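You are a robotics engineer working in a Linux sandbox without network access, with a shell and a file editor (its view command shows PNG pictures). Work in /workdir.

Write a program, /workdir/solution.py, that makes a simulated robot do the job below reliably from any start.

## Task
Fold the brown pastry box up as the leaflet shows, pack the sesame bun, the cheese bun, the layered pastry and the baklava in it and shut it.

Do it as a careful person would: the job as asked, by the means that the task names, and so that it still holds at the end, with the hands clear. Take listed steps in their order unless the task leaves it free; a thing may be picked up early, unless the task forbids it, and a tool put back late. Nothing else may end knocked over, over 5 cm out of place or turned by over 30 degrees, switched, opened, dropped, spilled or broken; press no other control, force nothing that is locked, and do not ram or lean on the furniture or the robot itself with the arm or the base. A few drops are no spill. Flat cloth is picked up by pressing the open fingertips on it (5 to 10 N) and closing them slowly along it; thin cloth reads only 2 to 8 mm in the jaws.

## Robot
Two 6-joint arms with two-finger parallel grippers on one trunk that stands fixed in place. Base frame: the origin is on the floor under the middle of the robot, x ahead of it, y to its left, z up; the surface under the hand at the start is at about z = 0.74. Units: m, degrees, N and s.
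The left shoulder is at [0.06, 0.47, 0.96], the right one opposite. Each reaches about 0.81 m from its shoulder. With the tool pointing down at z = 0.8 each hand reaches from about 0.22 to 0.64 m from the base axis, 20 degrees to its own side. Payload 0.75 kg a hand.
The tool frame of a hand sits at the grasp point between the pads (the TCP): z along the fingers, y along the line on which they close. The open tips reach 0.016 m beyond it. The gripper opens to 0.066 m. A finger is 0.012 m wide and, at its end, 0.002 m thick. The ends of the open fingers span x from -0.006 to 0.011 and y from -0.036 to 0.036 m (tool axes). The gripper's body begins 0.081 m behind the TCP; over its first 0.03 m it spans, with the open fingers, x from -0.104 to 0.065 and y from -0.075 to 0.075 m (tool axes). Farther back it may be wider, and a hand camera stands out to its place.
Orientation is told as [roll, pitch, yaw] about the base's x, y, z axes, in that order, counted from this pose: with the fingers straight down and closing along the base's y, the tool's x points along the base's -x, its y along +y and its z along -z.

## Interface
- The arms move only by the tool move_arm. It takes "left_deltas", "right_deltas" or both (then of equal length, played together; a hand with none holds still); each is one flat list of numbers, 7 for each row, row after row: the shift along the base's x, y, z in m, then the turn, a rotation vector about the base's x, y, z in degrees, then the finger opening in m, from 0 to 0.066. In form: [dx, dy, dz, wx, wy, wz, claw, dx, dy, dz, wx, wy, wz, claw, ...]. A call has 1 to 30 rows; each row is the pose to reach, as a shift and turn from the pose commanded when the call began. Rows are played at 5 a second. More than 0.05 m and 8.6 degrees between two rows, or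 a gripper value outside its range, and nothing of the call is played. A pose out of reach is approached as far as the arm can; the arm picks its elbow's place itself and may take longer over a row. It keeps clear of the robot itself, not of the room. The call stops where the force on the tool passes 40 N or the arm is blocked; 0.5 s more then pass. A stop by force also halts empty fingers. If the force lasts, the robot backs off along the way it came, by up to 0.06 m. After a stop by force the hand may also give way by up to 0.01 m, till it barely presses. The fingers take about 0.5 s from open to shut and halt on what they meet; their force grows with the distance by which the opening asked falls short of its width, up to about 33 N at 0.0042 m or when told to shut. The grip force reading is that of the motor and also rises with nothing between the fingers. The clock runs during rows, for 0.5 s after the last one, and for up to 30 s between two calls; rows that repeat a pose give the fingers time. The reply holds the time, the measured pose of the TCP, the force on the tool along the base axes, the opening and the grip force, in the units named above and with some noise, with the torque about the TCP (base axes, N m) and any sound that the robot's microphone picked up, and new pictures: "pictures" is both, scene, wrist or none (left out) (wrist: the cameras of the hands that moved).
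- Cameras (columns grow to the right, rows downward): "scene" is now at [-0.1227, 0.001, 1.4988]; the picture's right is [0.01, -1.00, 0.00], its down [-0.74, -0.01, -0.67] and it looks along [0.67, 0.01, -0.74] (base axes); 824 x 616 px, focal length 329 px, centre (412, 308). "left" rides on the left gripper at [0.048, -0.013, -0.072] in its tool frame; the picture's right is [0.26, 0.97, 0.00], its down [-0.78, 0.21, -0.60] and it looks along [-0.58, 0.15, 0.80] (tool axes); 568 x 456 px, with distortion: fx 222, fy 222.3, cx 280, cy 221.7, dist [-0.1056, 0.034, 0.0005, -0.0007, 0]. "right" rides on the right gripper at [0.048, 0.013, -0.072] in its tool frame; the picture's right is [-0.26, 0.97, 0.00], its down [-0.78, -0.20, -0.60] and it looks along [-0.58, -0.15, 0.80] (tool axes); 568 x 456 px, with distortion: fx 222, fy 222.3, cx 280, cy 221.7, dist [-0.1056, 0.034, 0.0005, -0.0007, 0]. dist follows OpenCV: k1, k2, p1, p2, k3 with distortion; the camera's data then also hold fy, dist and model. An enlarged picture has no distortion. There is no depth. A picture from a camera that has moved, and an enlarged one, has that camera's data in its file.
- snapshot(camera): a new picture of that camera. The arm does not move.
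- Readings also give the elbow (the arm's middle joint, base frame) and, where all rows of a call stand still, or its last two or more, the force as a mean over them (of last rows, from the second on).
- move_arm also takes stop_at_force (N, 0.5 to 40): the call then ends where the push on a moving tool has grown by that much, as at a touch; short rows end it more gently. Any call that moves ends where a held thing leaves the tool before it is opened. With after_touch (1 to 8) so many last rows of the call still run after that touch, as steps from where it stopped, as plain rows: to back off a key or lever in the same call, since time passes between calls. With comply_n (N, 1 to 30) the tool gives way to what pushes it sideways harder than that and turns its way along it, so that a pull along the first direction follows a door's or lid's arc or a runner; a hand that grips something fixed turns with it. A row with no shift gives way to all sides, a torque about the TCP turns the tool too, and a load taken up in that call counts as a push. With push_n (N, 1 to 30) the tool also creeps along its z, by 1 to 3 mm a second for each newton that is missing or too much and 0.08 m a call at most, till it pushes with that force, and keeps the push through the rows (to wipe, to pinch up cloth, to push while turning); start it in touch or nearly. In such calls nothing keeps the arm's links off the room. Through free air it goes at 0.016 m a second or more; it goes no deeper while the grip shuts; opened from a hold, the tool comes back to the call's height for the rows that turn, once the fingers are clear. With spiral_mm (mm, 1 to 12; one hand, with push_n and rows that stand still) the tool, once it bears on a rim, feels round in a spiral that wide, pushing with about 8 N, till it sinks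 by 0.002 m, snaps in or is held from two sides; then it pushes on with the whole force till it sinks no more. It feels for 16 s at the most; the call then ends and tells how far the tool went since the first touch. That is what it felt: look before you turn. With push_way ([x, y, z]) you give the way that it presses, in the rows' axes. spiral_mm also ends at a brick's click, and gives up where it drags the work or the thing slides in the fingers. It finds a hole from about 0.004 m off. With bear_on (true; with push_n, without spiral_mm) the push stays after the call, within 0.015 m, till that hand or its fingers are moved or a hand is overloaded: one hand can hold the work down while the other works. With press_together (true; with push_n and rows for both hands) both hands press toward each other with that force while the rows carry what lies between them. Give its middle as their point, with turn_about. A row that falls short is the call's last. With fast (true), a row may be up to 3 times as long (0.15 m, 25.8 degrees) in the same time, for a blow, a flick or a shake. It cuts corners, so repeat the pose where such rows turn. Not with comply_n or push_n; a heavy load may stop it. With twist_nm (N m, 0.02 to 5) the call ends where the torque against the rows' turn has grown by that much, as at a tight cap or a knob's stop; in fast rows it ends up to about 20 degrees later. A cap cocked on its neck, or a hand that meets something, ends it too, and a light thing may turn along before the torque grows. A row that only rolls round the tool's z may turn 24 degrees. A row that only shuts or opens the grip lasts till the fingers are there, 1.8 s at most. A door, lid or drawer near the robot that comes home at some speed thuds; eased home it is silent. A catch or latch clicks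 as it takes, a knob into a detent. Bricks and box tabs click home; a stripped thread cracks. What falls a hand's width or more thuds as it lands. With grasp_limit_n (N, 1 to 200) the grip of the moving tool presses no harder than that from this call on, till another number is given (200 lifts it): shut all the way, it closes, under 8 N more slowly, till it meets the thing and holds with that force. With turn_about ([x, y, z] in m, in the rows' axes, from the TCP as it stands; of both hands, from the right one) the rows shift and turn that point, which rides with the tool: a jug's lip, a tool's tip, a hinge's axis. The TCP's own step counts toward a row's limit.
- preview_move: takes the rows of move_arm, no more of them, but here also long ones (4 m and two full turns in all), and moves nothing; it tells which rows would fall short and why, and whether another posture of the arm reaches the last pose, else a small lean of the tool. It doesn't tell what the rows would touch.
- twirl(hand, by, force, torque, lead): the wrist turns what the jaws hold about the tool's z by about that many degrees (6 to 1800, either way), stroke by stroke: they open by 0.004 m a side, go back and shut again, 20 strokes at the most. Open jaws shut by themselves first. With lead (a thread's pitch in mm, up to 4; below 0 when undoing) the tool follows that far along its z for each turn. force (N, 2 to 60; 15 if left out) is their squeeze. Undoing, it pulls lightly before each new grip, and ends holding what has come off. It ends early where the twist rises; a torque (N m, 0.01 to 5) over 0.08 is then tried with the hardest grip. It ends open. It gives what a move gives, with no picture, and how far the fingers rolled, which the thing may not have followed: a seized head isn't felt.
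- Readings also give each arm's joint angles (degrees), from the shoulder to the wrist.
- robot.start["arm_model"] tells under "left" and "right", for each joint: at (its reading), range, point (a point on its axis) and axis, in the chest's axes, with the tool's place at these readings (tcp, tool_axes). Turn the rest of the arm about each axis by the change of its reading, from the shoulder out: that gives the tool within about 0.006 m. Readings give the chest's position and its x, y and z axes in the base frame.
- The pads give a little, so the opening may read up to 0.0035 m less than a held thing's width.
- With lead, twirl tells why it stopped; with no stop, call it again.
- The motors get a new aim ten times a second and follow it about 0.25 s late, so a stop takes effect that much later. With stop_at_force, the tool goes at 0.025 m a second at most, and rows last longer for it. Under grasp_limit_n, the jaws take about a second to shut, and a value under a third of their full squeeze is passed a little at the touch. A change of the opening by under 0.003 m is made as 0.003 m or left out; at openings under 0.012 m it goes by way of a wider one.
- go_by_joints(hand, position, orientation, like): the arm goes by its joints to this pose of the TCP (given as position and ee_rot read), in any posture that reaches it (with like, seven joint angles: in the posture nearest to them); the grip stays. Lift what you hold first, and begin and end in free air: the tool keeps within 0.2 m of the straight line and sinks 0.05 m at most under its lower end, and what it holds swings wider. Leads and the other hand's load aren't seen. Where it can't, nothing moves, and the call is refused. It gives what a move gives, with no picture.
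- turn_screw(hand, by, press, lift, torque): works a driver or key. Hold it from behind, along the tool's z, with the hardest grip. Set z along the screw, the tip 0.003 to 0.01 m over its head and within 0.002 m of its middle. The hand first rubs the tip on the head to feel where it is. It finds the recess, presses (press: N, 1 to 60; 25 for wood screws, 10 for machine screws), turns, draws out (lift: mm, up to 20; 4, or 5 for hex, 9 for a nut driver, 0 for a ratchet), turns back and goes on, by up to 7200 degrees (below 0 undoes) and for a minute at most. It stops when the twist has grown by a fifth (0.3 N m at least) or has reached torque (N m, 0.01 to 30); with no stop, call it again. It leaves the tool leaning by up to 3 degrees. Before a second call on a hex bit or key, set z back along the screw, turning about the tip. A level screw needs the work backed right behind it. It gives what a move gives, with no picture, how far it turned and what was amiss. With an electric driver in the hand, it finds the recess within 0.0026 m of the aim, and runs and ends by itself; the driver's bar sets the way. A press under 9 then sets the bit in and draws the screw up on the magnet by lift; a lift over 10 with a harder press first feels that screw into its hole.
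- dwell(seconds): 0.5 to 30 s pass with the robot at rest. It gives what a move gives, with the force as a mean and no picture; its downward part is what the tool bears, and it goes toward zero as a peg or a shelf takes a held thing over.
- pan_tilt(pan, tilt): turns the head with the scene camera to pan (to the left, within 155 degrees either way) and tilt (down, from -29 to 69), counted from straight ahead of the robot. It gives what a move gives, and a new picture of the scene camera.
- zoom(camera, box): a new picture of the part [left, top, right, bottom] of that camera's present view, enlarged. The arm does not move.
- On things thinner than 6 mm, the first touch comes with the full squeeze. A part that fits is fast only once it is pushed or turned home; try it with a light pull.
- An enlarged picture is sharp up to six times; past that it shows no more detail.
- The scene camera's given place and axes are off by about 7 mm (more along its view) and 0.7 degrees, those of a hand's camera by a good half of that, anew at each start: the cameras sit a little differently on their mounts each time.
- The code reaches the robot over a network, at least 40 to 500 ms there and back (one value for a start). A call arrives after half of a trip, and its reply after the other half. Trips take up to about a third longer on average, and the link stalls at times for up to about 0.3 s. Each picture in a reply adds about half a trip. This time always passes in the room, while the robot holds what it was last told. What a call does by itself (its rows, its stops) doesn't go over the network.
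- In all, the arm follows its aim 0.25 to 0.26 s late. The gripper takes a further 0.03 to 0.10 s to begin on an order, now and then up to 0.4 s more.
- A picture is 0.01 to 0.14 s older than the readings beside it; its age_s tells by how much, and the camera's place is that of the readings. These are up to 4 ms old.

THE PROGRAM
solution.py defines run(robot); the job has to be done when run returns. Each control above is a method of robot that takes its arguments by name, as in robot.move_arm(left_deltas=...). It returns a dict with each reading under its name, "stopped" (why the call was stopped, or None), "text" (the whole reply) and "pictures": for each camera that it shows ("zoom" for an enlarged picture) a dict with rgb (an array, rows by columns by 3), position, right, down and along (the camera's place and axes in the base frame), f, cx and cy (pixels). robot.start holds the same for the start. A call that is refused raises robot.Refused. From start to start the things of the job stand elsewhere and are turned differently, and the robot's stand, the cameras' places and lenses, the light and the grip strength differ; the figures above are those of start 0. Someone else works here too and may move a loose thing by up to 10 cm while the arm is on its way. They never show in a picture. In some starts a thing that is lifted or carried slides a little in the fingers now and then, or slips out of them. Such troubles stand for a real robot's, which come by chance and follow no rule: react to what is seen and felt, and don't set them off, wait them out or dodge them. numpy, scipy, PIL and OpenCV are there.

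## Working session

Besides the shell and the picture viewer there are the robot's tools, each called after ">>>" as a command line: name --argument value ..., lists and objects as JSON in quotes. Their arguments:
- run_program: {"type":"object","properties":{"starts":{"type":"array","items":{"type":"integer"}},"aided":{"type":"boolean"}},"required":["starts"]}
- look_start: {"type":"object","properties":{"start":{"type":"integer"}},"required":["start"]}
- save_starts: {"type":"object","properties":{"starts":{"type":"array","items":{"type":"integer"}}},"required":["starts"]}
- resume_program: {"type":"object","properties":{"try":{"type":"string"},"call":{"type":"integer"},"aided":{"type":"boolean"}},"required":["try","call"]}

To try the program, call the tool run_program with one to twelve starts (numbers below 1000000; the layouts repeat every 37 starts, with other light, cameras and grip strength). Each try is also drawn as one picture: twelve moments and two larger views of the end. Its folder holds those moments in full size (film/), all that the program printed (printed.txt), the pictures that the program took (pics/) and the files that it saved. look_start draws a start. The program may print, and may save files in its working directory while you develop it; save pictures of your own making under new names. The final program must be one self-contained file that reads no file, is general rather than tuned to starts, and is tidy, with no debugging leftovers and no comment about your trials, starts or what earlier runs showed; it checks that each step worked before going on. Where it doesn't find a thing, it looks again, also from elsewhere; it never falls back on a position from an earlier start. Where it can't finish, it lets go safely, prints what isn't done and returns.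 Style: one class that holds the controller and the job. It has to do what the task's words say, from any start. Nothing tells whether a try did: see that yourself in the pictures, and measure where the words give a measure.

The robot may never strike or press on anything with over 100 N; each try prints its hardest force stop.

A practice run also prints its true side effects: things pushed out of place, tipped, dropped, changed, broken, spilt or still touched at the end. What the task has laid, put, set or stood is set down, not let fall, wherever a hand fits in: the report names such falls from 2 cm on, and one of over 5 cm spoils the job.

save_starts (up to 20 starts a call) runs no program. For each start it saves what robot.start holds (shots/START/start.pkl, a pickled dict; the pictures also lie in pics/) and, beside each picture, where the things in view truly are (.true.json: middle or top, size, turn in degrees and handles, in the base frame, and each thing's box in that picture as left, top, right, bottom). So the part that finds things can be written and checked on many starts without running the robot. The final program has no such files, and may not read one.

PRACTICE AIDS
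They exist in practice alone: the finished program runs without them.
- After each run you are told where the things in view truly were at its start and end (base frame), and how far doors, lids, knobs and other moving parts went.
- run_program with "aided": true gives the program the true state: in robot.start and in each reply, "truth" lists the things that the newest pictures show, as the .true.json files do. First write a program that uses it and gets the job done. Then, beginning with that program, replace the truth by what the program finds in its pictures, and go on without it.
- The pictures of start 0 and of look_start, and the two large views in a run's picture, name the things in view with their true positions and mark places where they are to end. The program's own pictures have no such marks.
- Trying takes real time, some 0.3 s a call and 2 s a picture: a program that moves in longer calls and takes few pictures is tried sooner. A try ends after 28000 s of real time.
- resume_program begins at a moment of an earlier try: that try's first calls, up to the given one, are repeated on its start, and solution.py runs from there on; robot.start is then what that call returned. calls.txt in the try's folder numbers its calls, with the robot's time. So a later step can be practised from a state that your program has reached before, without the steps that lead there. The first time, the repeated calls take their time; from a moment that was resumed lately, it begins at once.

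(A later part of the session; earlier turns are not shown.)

```bash
cd /workdir && ls && wc -l src/*.py
```

```text
__pycache__
an1.py
an2.py
cam.py
dry.py
e1.py
e2.py
e3.py
ed.py
err007.pkl
ex
hm.py
lg.sh
lg2.sh
lg3.sh
lib0.py
lib1.py
m.png
mk.py
mk.sh
mk2.py
mont.py
pics
pv.py
rp.py
runs
shots
sm.py
solution.py
src
src_old1
src_v072
src_v074
src_v082
src_v083
src_v089
st1.py
start0
study.pkl
summ.py
t1.py
t10.py
t11.py
t12.py
t13.py
t14.py
t15.py
t16.py
t17.py
t18.py
t19.py
t2.py
t20.py
t21.py
t22.py
t23.py
t24.py
t25.py
t26.py
t27.py
t28.py
t29.py
t3.py
t30.py
t31.py
t32.py
t33.py
t34.py
t35.py
t36.py
t37.py
t38.py
t39.py
t4.py
t40.py
t41.py
t42.py
t43.py
t44.py
t45.py
t46.py
t47.py
t48.py
t5.py
t50.py
t51.py
t52.py
t53.py
t54.py
t55.py
t6.py
t7.py
t8.py
t9.py
vis.py
  546 src/a_math.py
   98 src/b_pastry.py
  423 src/c_ctrl.py
  678 src/d_job.py
   87 src/dev.py
 1832 total
```

```bash
cd /workdir && cat src/a_math.py
```

```text
"""Folds the pastry box as its leaflet shows, packs the four pastries and shuts the lid.

The hands and cameras are first calibrated on the flat blank. After that a hinged model of the box is
fitted to the pictures after every step, and all motions are laid out in the box's frame: origin in the
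middle of its floor, Y toward the lid, X toward the far side wall. Units are m, N and degrees; only
joint angles are in radians.
"""
import re
from types import SimpleNamespace

import cv2
import numpy as np
from scipy.ndimage import maximum_filter
from scipy.optimize import least_squares, minimize
from scipy.spatial.distance import cdist
from scipy.spatial.transform import Rotation

LEFT, RIGHT, SCENE = "left", "right", "scene"
MIRROR, OTHER = {LEFT: -1, RIGHT: 1}, {LEFT: RIGHT, RIGHT: LEFT}
X, Y, Z = np.eye(3)
NONE = np.zeros(3)
TABLE = 0.74
PLATFORM_X, PLATFORM_Z = 0.18, 0.833      # front edge and top of the plate that carries the arms


# ---------------------------------------------------------------- geometry

def vec(*values):
    return np.array(values, float)


def unit(v):
    return np.asarray(v, float) / np.linalg.norm(v)


def cos_sin(degrees):
    return np.cos(np.radians(degrees)), np.sin(np.radians(degrees))


def turn(rotvec):
    return Rotation.from_rotvec(rotvec, degrees=True).as_matrix()


def turn_between(to, start):
    return Rotation.from_matrix(to @ start.T).as_rotvec(degrees=True)


def about_y(a):
    return np.array([[np.cos(a), 0, np.sin(a)], [0, 1, 0], [-np.sin(a), 0, np.cos(a)]])


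def about_z(a):
    return np.array([[np.cos(a), -np.sin(a), 0], [np.sin(a), np.cos(a), 0], [0, 0, 1]])


def tool_axes(along, closing):
    """Tool orientation with the fingers along one direction and closing as nearly as can be along another."""
    z = unit(along)
    y = unit(closing - z * (closing @ z))
    return np.column_stack([np.cross(y, z), y, z])


def rigid(R, p):
    T = np.eye(4)
    T[:3, :3], T[:3, 3] = R, p
    return T


def nudge(six):
    """Rigid motion given as a shift and a rotation vector."""
    return rigid(turn(six[3:]), six[:3])


def flat_pose(x, y, yaw):
    return rigid(turn(yaw * Z), vec(x, y, TABLE))


def yaw_of(pose):
    return np.degrees(np.arctan2(pose[1, 0], pose[0, 0]))


def place_of(pose):
    return vec(*pose[:2, 3], yaw_of(pose))


def apart(a, b):
    """How far two poses of the box lie apart, a turn counting as at the ends of the blank."""
    x, y, yaw = place_of(np.linalg.inv(a) @ b)
    return max(np.hypot(x, y), np.radians(abs(yaw)) * 0.2)


def apply(T, points):
    return points @ T[:3, :3].T + T[:3, 3]


# ---------------------------------------------------------------- arm model

TOOL_DOWN = np.diag([-1.0, 1.0, -1.0])
UPPER_ARM, FOREARM, WRIST_TO_TCP = vec(0.06, 0, 0.3), 0.3, 0.1997
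JOINT_RANGE = np.radians([[-175, 175], [-104, 70], [2, 178], [-175, 175], [-105, 126], [-175, 175]])
JOINT_FRICTION = np.radians([0.24, 0.03, 0.29, 0.1, 0.05, 0.27])    # lag behind the command
FRICTION_PER_SAG = vec(0, 0.53, 0.34, 0, 0, 0)                      # further lag under load
JOINT_SAG = np.radians([0, 2.64, 1.47, 5.71, 3.12, 0])              # per metre of the hand's lever
JOINT_STIFFNESS = vec(70, 250, 200, 60, 90, 10)                     # N m per radian
TIP_X, TIP_Z, TIP_HALF_WIDTH, TIP_THICKNESS = 0.003, 0.015, 0.005, 0.002
FULL_GAP = 0.066
CREEP = 1.2                                                         # way of a dragging fingertip per way of the card
HAND_CORNERS = np.array([(x, side * y, -behind) for side in (1, -1) for x, y, behind in (      # from the tip
    (0.033, 0.075, 0.097), (-0.033, 0.075, 0.097), (0.065, 0.022, 0.088), (-0.104, 0.023, 0.105), (-0.104, 0.023, 0.16))])


def shoulder(hand):
    return vec(0.06, -0.47 * MIRROR[hand], 0.96)


def forward(hand, q):
    """TCP position and orientation at the given joint angles."""
    m = MIRROR[hand]
    waist = about_z(m * q[0])
    forearm = waist @ about_y(q[1] + q[2])
    R = forearm @ about_z(m * q[3]) @ about_y(q[4]) @ about_z(m * q[5])
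    return shoulder(hand) + waist @ about_y(q[1]) @ UPPER_ARM + forearm[:, 2] * FOREARM + R[:, 2] * WRIST_TO_TCP, R


def inverse(hand, p, R, near=None):
    """Joint angles for a TCP pose, with the wrist as near as can be to a given posture; None if out of reach."""
    m = MIRROR[hand]
    wrist = p - R[:, 2] * WRIST_TO_TCP - shoulder(hand)
    upper, kink = np.linalg.norm(UPPER_ARM), np.arctan2(UPPER_ARM[0], UPPER_ARM[2])
    if np.linalg.norm(wrist) > upper + FOREARM:
        return None
    waist = np.arctan2(wrist[1], wrist[0])
    elbow = np.arccos((wrist @ wrist - upper ** 2 - FOREARM ** 2) / (2 * upper * FOREARM))
    pitch = np.arctan2(np.hypot(*wrist[:2]), wrist[2])
    pitch -= np.arctan2(FOREARM * np.sin(elbow), upper + FOREARM * np.cos(elbow))
    M = (about_z(waist) @ about_y(pitch + elbow)).T @ R
    q = vec(m * waist, pitch - kink, elbow + kink, m * np.arctan2(M[1, 2], M[0, 2]),
            np.arccos(np.clip(M[2, 2], -1, 1)), m * np.arctan2(M[2, 1], -M[2, 0]))
    if near is None:
        return q
    flipped = q + [0, 0, 0, np.pi, -2 * q[4], np.pi]
    options = [near + (c - near + np.pi) % (2 * np.pi) - np.pi for c in (q, flipped)]
    return min(options, key=lambda c: np.abs(c - near).sum())


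def wrist_reach(hand, tip, R):
    return np.linalg.norm(tip - R[:, 2] * (WRIST_TO_TCP + TIP_Z) - shoulder(hand), axis=-1).max()


def clear_of_platform(tip, R):
    corners = tip + HAND_CORNERS @ R.T
    return ((corners[:, 0] > PLATFORM_X + 0.015) | (corners[:, 2] > PLATFORM_Z + 0.02)).all()


def jacobian(hand, q, point):
    """Velocity of a point of the tool for each joint."""
    m = MIRROR[hand]
    waist = about_z(m * q[0])
    forearm = waist @ about_y(q[1] + q[2])
    p, R = forward(hand, q)
    base, wrist = shoulder(hand), p - R[:, 2] * WRIST_TO_TCP
    axes = [m * Z, waist[:, 1], waist[:, 1], m * forearm[:, 2], (forearm @ about_z(m * q[3]))[:, 1], m * R[:, 2]]
    pivots = [base, base, wrist - forearm[:, 2] * FOREARM, wrist, wrist, wrist]
    return np.cross(axes, p + R @ point - np.array(pivots)).T


def sag(hand, q):
    return -JOINT_SAG * jacobian(hand, q, -0.12 * Z)[2]


# ---------------------------------------------------------------- box model

CARD = 0.003
SIDE_X, END_Y, EAR_Y, WALL = 0.0865, 0.0915, 0.0884, 0.053
LID_X, LID_START, LID_END = 0.083, 0.1445, 0.319
(FLOOR, FRONT, TOP, INNER, BACK, LID, FLAP), PANEL_COUNT = range(7), 15
SIDE, WING = {1: 7, -1: 8}, {1: 9, -1: 10}
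EAR = {(1, -1): 11, (1, 1): 12, (-1, -1): 13, (-1, 1): 14}


def blank_panels():
    """For each panel: its parent, a point on its crease, the way it extends from there and its outline."""
    def mirrored(half):
        return half + [(-x, y) for x, y in half[::-1]]

    panels = {
        FLOOR: (None, (0, 0), (0, 0), mirrored([(SIDE_X, -END_Y), (SIDE_X, END_Y)])),
        FRONT: (FLOOR, (0, -END_Y), (0, -1), mirrored([(0.088, -END_Y), (0.088, -0.1445)])),
        TOP: (FRONT, (0, -0.1445), (0, -1), mirrored([(0.0845, -0.1445), (0.0845, -0.152)])),
        INNER: (TOP, (0, -0.152), (0, -1), mirrored([(0.0845, -0.152), (0.0815, -0.2035), (0.065, -0.2035),
                                                    (0.0635, -0.2065), (0.0325, -0.2065), (0.031, -0.2035)])),
        BACK: (FLOOR, (0, END_Y), (0, 1), mirrored([(0.087, END_Y), (0.087, LID_START)])),
        LID: (BACK, (0, LID_START), (0, 1), mirrored([(LID_X, LID_START), (LID_X, LID_END)])),
        FLAP: (LID, (0, LID_END), (0, 1), mirrored([(0.0785, LID_END), (0.0665, 0.365)]))}
    side = [(SIDE_X, -EAR_Y), (0.14, -EAR_Y), (0.14, EAR_Y), (SIDE_X, EAR_Y)]
    wing = [(LID_X, 0.1513), (0.091, 0.153), (0.101, 0.16), (0.111, 0.17), (0.12, 0.184), (0.129, 0.201),
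            (0.129, 0.2955), (LID_X, 0.313)]
    ear = [(0.0905, EAR_Y), (0.1385, EAR_Y), (0.1385, 0.129), (0.1295, 0.149), (0.0905, 0.149)]
    for e in (1, -1):
        panels[SIDE[e]] = (FLOOR, (e * SIDE_X, 0), (e, 0), [(e * x, y) for x, y in side])
        panels[WING[e]] = (LID, (e * LID_X, 0), (e, 0), [(e * x, y) for x, y in wing])
        for f in (1, -1):
            panels[EAR[e, f]] = (SIDE[e], (0, f * EAR_Y), (0, f), [(e * x, f * y) for x, y in ear])
    return [panels[i] for i in range(PANEL_COUNT)]


PANELS = blank_panels()
SLOTS = [[(e * x, y) for x, y in ((0.03, -0.0872), (0.0665, -0.0872), (0.0665, -0.0832), (0.03, -0.0832))]
         for e in (1, -1)]
OUTLINES = [(i, panel[3]) for i, panel in enumerate(PANELS)] + [(-1, slot) for slot in SLOTS]
MAP_CORNER, MAP_SCALE = vec(-0.175, -0.25), 2000


def panel_map():
    labels = np.full((1300, 700), -1, np.int16)
    for i, outline in OUTLINES:
        corners = np.round((np.array(outline) - MAP_CORNER) * MAP_SCALE * 16 - 8).astype(np.int32)
        cv2.fillPoly(labels, [corners], i, shift=4)
    return labels


PANEL_MAP = panel_map()


def panel_at(xy):
    """The panel at points of the flat blank, -1 beside it."""
    cell = np.nan_to_num((xy - MAP_CORNER) * MAP_SCALE).astype(int)
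    return PANEL_MAP[np.clip(cell[..., 1], 0, 1299), np.clip(cell[..., 0], 0, 699)]


def edge_samples():
    """Points along all cuts and creases of the blank."""
    rows = []
    for i, outline in OUTLINES:
        i, outline = max(i, FLOOR), np.array(outline)
        for a, b in zip(outline, np.roll(outline, -1, 0)):
            count, along = int(np.linalg.norm(b - a) / 0.005), unit(b - a)
            for share in (np.arange(count) + 0.5) / max(count, 1):
                p, out = a + (b - a) * share, vec(along[1], -along[0])
                out = out if panel_at(p - out * 0.001) == i else -out
                beyond = panel_at(p + out * 0.0007)
                if beyond < 0 or beyond == PANELS[i][0]:
                    rows.append((*p, *along, *out, i, beyond >= 0))
    rows = np.array(rows)
    return SimpleNamespace(at=rows[:, :2], along=rows[:, 2:4], out=rows[:, 4:6], panel=rows[:, 6].astype(int),
                           crease=rows[:, 7] > 0)


EDGES = edge_samples()


def panel_poses(pose, folds):
    """For each panel the motion that takes its place in the flat blank (mid-card) to its present one."""
    poses = [pose @ rigid(np.eye(3), Z * CARD / 2)]
    for (parent, crease, way, _), angle in zip(PANELS[1:], folds[1:]):
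        crease, way, (c, s) = vec(*crease, 0), vec(*way, 0), cos_sin(angle)
        R = np.eye(3) + (c - 1) * (np.outer(way, way) + np.outer(Z, Z)) + s * (np.outer(Z, way) - np.outer(way, Z))
        poses.append(poses[parent] @ rigid(R, crease - R @ crease))
    return np.array(poses)


def card_points(pose, folds):
    T = panel_poses(pose, folds)[EDGES.panel]
    return np.einsum("nij,nj->ni", T[:, :3, :2], EDGES.at) + T[:, :3, 3]


def angles_of(panel, low, high):
    """The states of one crease that a picture has to decide between."""
    return [{panel: angle} for angle in range(low, high + 1, 3)]


def lid_angles(low, high):
    """States of the back wall and the lid, with the lid between two angles to the table."""
    return [{BACK: back, LID: rise - back} for rise in np.arange(low, high, 1.5) for back in range(0, 97, 6)
            if -8 <= rise - back <= max(45, rise - 60) and back >= rise - 96]


def front_angles(fronts, rolled):
    """States of the front wall and of the two creases that are rolled over it."""
    return [{FRONT: front, TOP: top, INNER: inner} for front in fronts for top, inner in rolled]


# ---------------------------------------------------------------- pictures

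def make_view(picture):
    """A picture with its camera as the robot tells it, made ready for finding edges."""
    u, _, v = np.linalg.svd(np.array([picture["right"], picture["down"], picture["along"]], float).T)
    told = rigid(u @ v, picture["position"])
    rgb = np.ascontiguousarray(picture["rgb"][..., :3])
    log, red, lens = np.log(cv2.GaussianBlur(rgb.astype(np.float32), (0, 0), 0.8) + 12), rgb[..., 0], picture.get("dist")
    robot = np.maximum(patches((yellowness(log) < 0.27) & (red < 130), 7), patches(red < 50, 23))
    return SimpleNamespace(
        told=told, pose=told, rgb=rgb, log=log, black=patches(red < 36, 7), hidden=robot,
        focal=vec(picture["f"], picture.get("fy") or picture["f"]), centre=vec(picture["cx"], picture["cy"]) - 0.5,
        lens=np.zeros(5) if lens is None else np.array(lens, float))


def patches(mask, width):
    """The parts of a mask that are at least so many pixels wide, with a margin."""
    return cv2.dilate(cv2.morphologyEx(mask.astype(np.float32), cv2.MORPH_OPEN, np.ones((width, width))), np.ones((9, 9)))


def project(view, points):
    d = (points - view.pose[:3, 3]) @ view.pose[:3, :3]
    depth = np.maximum(d[..., 2], 1e-3)
    x, y = d[..., 0] / depth, d[..., 1] / depth
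    r = np.minimum(x * x + y * y, 4.0)
    k1, k2, p1, p2, k3 = view.lens
    radial = 1 + r * (k1 + r * (k2 + r * k3))
    bent = [x * radial + 2 * p1 * x * y + p2 * (r + 2 * x * x), y * radial + p1 * (r + 2 * y * y) + 2 * p2 * x * y]
    return np.stack(bent, -1) * view.focal + view.centre


def sample(image, pixels, outside=0):
    pixels = pixels.astype(np.float32)
    return cv2.remap(image, pixels[..., 0], pixels[..., 1], cv2.INTER_LINEAR,
                     borderMode=cv2.BORDER_CONSTANT, borderValue=outside)


def yellowness(log):
    return (log[..., 0] + log[..., 1]) / 2 - log[..., 2]


def contrast_of(step):
    """Strength of a step in log colour; a change of hue counts more than one of brightness."""
    grey = step.mean(-1)
    return np.sqrt(grey ** 2 + 4 * ((step - grey[..., None]) ** 2).sum(-1))


def edge_points(view, poses):
    """Both corners of each card edge as the view shows them, and the edge's direction."""
    T = poses[EDGES.panel]
    at, along, out = (np.einsum("nij,nj->ni", T[:, :3, :2], a) for a in (EDGES.at, EDGES.along, EDGES.out))
    at = at + T[:, :3, 3]
    to_eye = view.pose[:3, 3] - at
    face = T[:, :3, 2] * np.sign((T[:, :3, 2] * to_eye).sum(1))[:, None] * CARD / 2
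    return at + face, np.where(((out * to_eye).sum(1) > 0)[:, None], at - face, at + face), along


def in_sight(view, poses, points):
    """Which edge points lie before the camera with no other panel in between."""
    eye = view.pose[:3, 3]
    seen = (points - eye) @ view.pose[:3, 2] > 0.02
    for i, T in enumerate(poses):
        a, b = (points - T[:3, 3]) @ T[:3, :3], (eye - T[:3, 3]) @ T[:3, :3]
        share = a[:, 2] / (a[:, 2] - b[2] + 1e-12)
        crossing = a[:, :2] + (b[:2] - a[:, :2]) * np.clip(share, 0, 1)[:, None]
        seen &= ~((EDGES.panel != i) & (share > 0) & (share < 1) & (np.abs(a[:, 2]) > 0.002) & (panel_at(crossing) == i))
    return seen


def edge_contrast(view, pose, folds, reach):
    """Contrast of the picture at each pixel offset across each visible edge point of the model."""
    poses = panel_poses(pose, folds)
    near, far, along = edge_points(view, poses)
    a, b = project(view, near), project(view, far)
    use = in_sight(view, poses, near) & (~EDGES.crease | (np.abs(folds[EDGES.panel]) > 25))
    index = np.flatnonzero(use & (sample(view.hidden, a[None], 1)[0] < 0.01))
    a, b = a[index], b[index]
    if not len(index):
        return index, a, a, np.zeros((0, 2 * reach + 1))
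    tangent = project(view, near[index] + along[index] * 0.002) - a
    length = np.linalg.norm(tangent, axis=1, keepdims=True) + 1e-9
    normal = tangent[:, ::-1] * (1, -1) / length
    tangent *= np.minimum(1, 4 / length)
    contrast = 0
    for corner in (a, b):
        pixels = corner[:, None] + normal[:, None] * np.arange(-reach - 1, reach + 2.0)[:, None]
        strip = np.mean([sample(view.log, pixels + tangent[:, None] * k) for k in (-1, -0.5, 0, 0.5, 1)], 0)
        strength = contrast_of(strip[:, 2:] - strip[:, :-2])
        contrast = contrast + np.where(sample(view.hidden, pixels, 1)[:, 1:-1] > 0.01, 0, strength) / 2
    return index, a, normal, contrast


def fit_box(views, pose, folds, spread, free=(), fold_spread=20, reaches=(12, 8, 5, 3, 3)):
    """Draws the model onto the edges in the pictures by moving the box and turning the creases in free."""
    free = list(free)
    prior = np.r_[spread, [fold_spread] * len(free)] ** -2.0
    x, information = np.zeros(len(prior)), np.diag(prior)
    hit, panel = np.zeros(0), np.zeros(0, int)

    def state(x):
        turned = folds.copy()
        turned[free] += x[6:]
        return rigid(turn(x[3:6]) @ pose[:3, :3], pose[:3, 3] + x[:3]), turned

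    steps = np.r_[[1e-4] * 3, [0.02] * 3, [0.1] * len(free)]
    for reach in reaches:
        varied = [panel_poses(*state(x + step)) for step in np.diag(steps)]
        offsets, found = np.arange(-reach, reach + 1.0), []
        for view in views:
            index, a, normal, contrast = edge_contrast(view, *state(x), reach)
            merit = np.minimum(contrast, 0.3) * np.exp(-0.6 * (offsets / reach) ** 2) + contrast * 1e-3
            best = np.clip(merit.argmax(1), 1, 2 * reach - 1)
            before, peak, after = (contrast[np.arange(len(index)), best + k] for k in (-1, 0, 1))
            miss = offsets[best] + np.clip((before - after) / np.minimum(before - 2 * peak + after, -1e-6) / 2, -0.5, 0.5)
            slopes = [((project(view, edge_points(view, p)[0][index]) - a) * normal).sum(1) for p in varied]
            found.append((np.array(slopes).T / steps, miss, np.clip((peak - 0.025) / 0.08, 0, 1), EDGES.panel[index]))
        J, miss, trust, panel = (np.concatenate(column) for column in zip(*found))
        change = np.zeros(len(x))
        for slack in (reach, reach / 2, reach / 3, reach / 3):
            weight = 0.25 * trust / (1 + ((miss - J @ change) / max(slack, 1)) ** 2) ** 2
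            information = J.T @ (J * weight[:, None]) + np.diag(prior)
            change = np.linalg.solve(information, J.T @ (weight * miss) - prior * x)
        x = x + change
        hit = trust * (np.abs(miss - J @ change) < 1.5)
    fitted_pose, fitted_folds = state(x)
    return SimpleNamespace(pose=fitted_pose, folds=fitted_folds, covariance=np.linalg.inv(information),
                           hits=hit.sum(), quality=hit.sum() / max(len(hit), 20),
                           panel_quality=(np.bincount(panel, hit, PANEL_COUNT) + 2) / (np.bincount(panel, None, PANEL_COUNT) + 2))


def support(views, pose, folds):
    """How much of the model's outline meets an edge in the pictures beyond chance; edges that coincide count once."""
    total = 0
    for view in views:
        _, pixels, _, contrast = edge_contrast(view, pose, folds, 2)
        crowd = np.exp(-cdist(pixels, pixels, "sqeuclidean") / 40).sum(1)
        total += ((np.clip((contrast.max(1, initial=0) - 0.025) / 0.08, 0, 1) - 0.4) / crowd).sum()
    return total


def with_angles(folds, angles):
    folds = folds.copy()
    folds[list(angles)] = list(angles.values())
    return folds


def fit_on_table(views, pose, folds, free=(), reaches=(8, 5, 3, 3)):
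    fit = fit_box(views, pose, folds, (0.01, 0.01, 1e-4, 0.01, 0.01, 3), free, reaches=reaches)
    fit.pose = flat_pose(*place_of(fit.pose))
    return fit


def fit_place(views, pose, folds):
    """The card has so many parallel edges that the fit is also tried a little to each side."""
    fit = fit_on_table(views, pose, folds, reaches=(20, 12, 8, 5, 3, 3))
    others = [fit_on_table(views, fit.pose @ rigid(np.eye(3), 0.008 * way), folds) for way in (X, -X, Y, -Y)]
    return max([fit] + others, key=lambda fit: fit.hits)


def creases_in(questions):
    return sorted({panel for states in questions for panel in states[0]})


def sure_part(folds, questions):
    """The model without the panels that hang on the creases in question."""
    return with_angles(folds, dict.fromkeys(creases_in(questions), np.nan))


def best_answers(views, pose, folds, states, count):
    """The best of the states that differ clearly from one another."""
    best = []
    for tried in sorted((with_angles(folds, state) for state in states), key=lambda tried: -support(views, pose, tried)):
        if len(best) < count and all(np.nanmax(np.abs(tried - other)) > 14 for other in best):
            best.append(tried)
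    return best


def fit_state(views, pose, folds, questions):
    """Fits the place, then the creases: from what is expected, unless other answers to the questions are clearly better."""
    sure = sure_part(folds, questions)
    fit = fit_place(views, pose, sure)
    if not questions:
        return fit
    pose, asked = fit.pose, creases_in(questions)
    answers = best_answers(views, pose, sure, questions[0], 3)
    for states in questions[1:]:
        answers = [best_answers(views, pose, answer, states, 1)[0] for answer in answers]
    fits = [fit_on_table(views, pose, start, asked) for start in [folds] + answers]
    return max(fits, key=lambda fit: support(views, fit.pose, fit.folds) + 20 * fit.panel_quality[asked].min() + 5 * (fit is fits[0]))


def top_view(view, image, xs, ys, height=0.0):
    """The image as seen from straight above, rows along x and columns along y."""
    x, y = np.meshgrid(xs, ys, indexing="ij")
    return sample(image, project(view, np.stack([x, y, np.full(x.shape, TABLE + height)], -1)))


def edge_maps(view, hidden, middle, span, cell, rating):
    """The table seen from above, rated as an edge of each of 24 directions from the colours to its left and right."""
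    xs, ys = (np.arange(-span, span, cell) + x for x in middle[:2])
    seen = cv2.erode(top_view(view, 1 - hidden, xs, ys), np.ones((5, 5))) > 0.5
    sides = [cv2.GaussianBlur(top_view(view, view.log, xs - s * cell, ys + c * cell), (0, 0), 0.7)
             for c, s in zip(*cos_sin(np.arange(0, 360, 15)))]
    edges = [cv2.dilate(edge * seen, np.ones((3, 3))) for edge in rating(np.array(sides), np.roll(sides, 12, 0))]
    return SimpleNamespace(edges=edges, seen=seen, corner=(xs[0], ys[0]), cell=cell, eye=view.pose[:3, 3])


def edge_votes(maps, points, ways, shifts):
    """For each shift along x and y, how well edge points with their directions meet the edges in the maps."""
    votes = np.zeros((len(shifts), len(shifts)))
    for ray, way in zip(points - maps.eye, ways):
        scale, way = (TABLE - maps.eye[2]) / min(ray[2], -0.01), way - ray * way[2] / min(ray[2], -0.01)
        rows, columns = (np.round((maps.eye[k] + (ray[k] + shifts) * scale - maps.corner[k]) / maps.cell).astype(int)
                         for k in (0, 1))
        edge = maps.edges[round(np.degrees(np.arctan2(way[1], way[0])) / 15) % 24]
        votes += edge.take(rows, 0, mode="clip").take(columns, 1, mode="clip")
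    return votes


def card_edge_rating(left, right):
    across = contrast_of(left - right)
    return np.clip((across - np.roll(across, 6, 0)) / 0.08, 0, 1)


def search_box(view, pose, folds, span, yaws):
    """Shifts and turns the model over the table and gives the poses that meet most edges of the picture."""
    maps = edge_maps(view, view.hidden, pose[:3, 3], span + 0.45, 0.003, card_edge_rating)
    maps.edges = [(edge - cv2.blur(edge, (21, 21))) * maps.seen for edge in maps.edges]
    shifts, found = np.arange(-span, span, 0.006), []
    for yaw in yaws:
        turned = rigid(turn(yaw * Z) @ pose[:3, :3], pose[:3, 3])
        poses = panel_poses(turned, folds)
        points, _, along = edge_points(view, poses)
        use = np.flatnonzero(in_sight(view, poses, points) & (~EDGES.crease | (np.abs(folds[EDGES.panel]) > 25)))[::2]
        votes = edge_votes(maps, points[use], along[use], shifts)
        i, j = np.unravel_index(votes.argmax(), votes.shape)
        found.append((votes[i, j], rigid(turned[:3, :3], turned[:3, 3] + vec(shifts[i], shifts[j], 0))))
    return [place for _, place in sorted(found, key=lambda item: -item[0])[:4]]


def free_room(view):
    """A map of the distance from the grey and white things on the table, below 0 within them."""
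    cell = 0.004
    xs, ys = np.arange(PLATFORM_X + 0.06, 0.85, cell), np.arange(-0.5, 0.75, cell)
    yellow, seen = top_view(view, yellowness(view.log), xs, ys), top_view(view, 1 - view.black, xs, ys) > 0.5
    grey = cv2.morphologyEx((seen & (yellow < 0.45 * np.median(yellow[seen]))).astype(np.uint8), cv2.MORPH_OPEN, np.ones((2, 2)))
    taken = np.zeros_like(grey)
    for contour in cv2.findContours(grey, cv2.RETR_EXTERNAL, cv2.CHAIN_APPROX_SIMPLE)[0]:
        hull = cv2.convexHull(contour)
        if cv2.contourArea(hull) * cell ** 2 > 0.004 and cv2.boundingRect(hull)[2] * cell < 0.7:
            cv2.fillConvexPoly(taken, hull, 1)
    outside, inside = (cv2.distanceTransform(mask, cv2.DIST_L2, 5) for mask in (1 - taken, taken))
    return SimpleNamespace(distance=np.minimum(outside - inside, 25) * np.float32(cell), corner=(ys[0], xs[0]), cell=cell)


def front_edge(view):
    """The x at which the table ends toward the robot or passes out of sight: there the picture turns dark."""
    xs = np.arange(0.46, PLATFORM_X, -0.002)
    light = np.percentile(top_view(view, view.rgb[..., 0], xs, np.arange(-0.3, 0.6, 0.004)), 30, axis=1)
    return xs[40:][np.argmax(np.r_[light[40:-1] < 0.65 * np.median(light[:40]), True])]


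def room_at(room, points):
    return sample(room.distance, ((points[:, 1::-1] - room.corner) / room.cell)[None], 1)[0]
```

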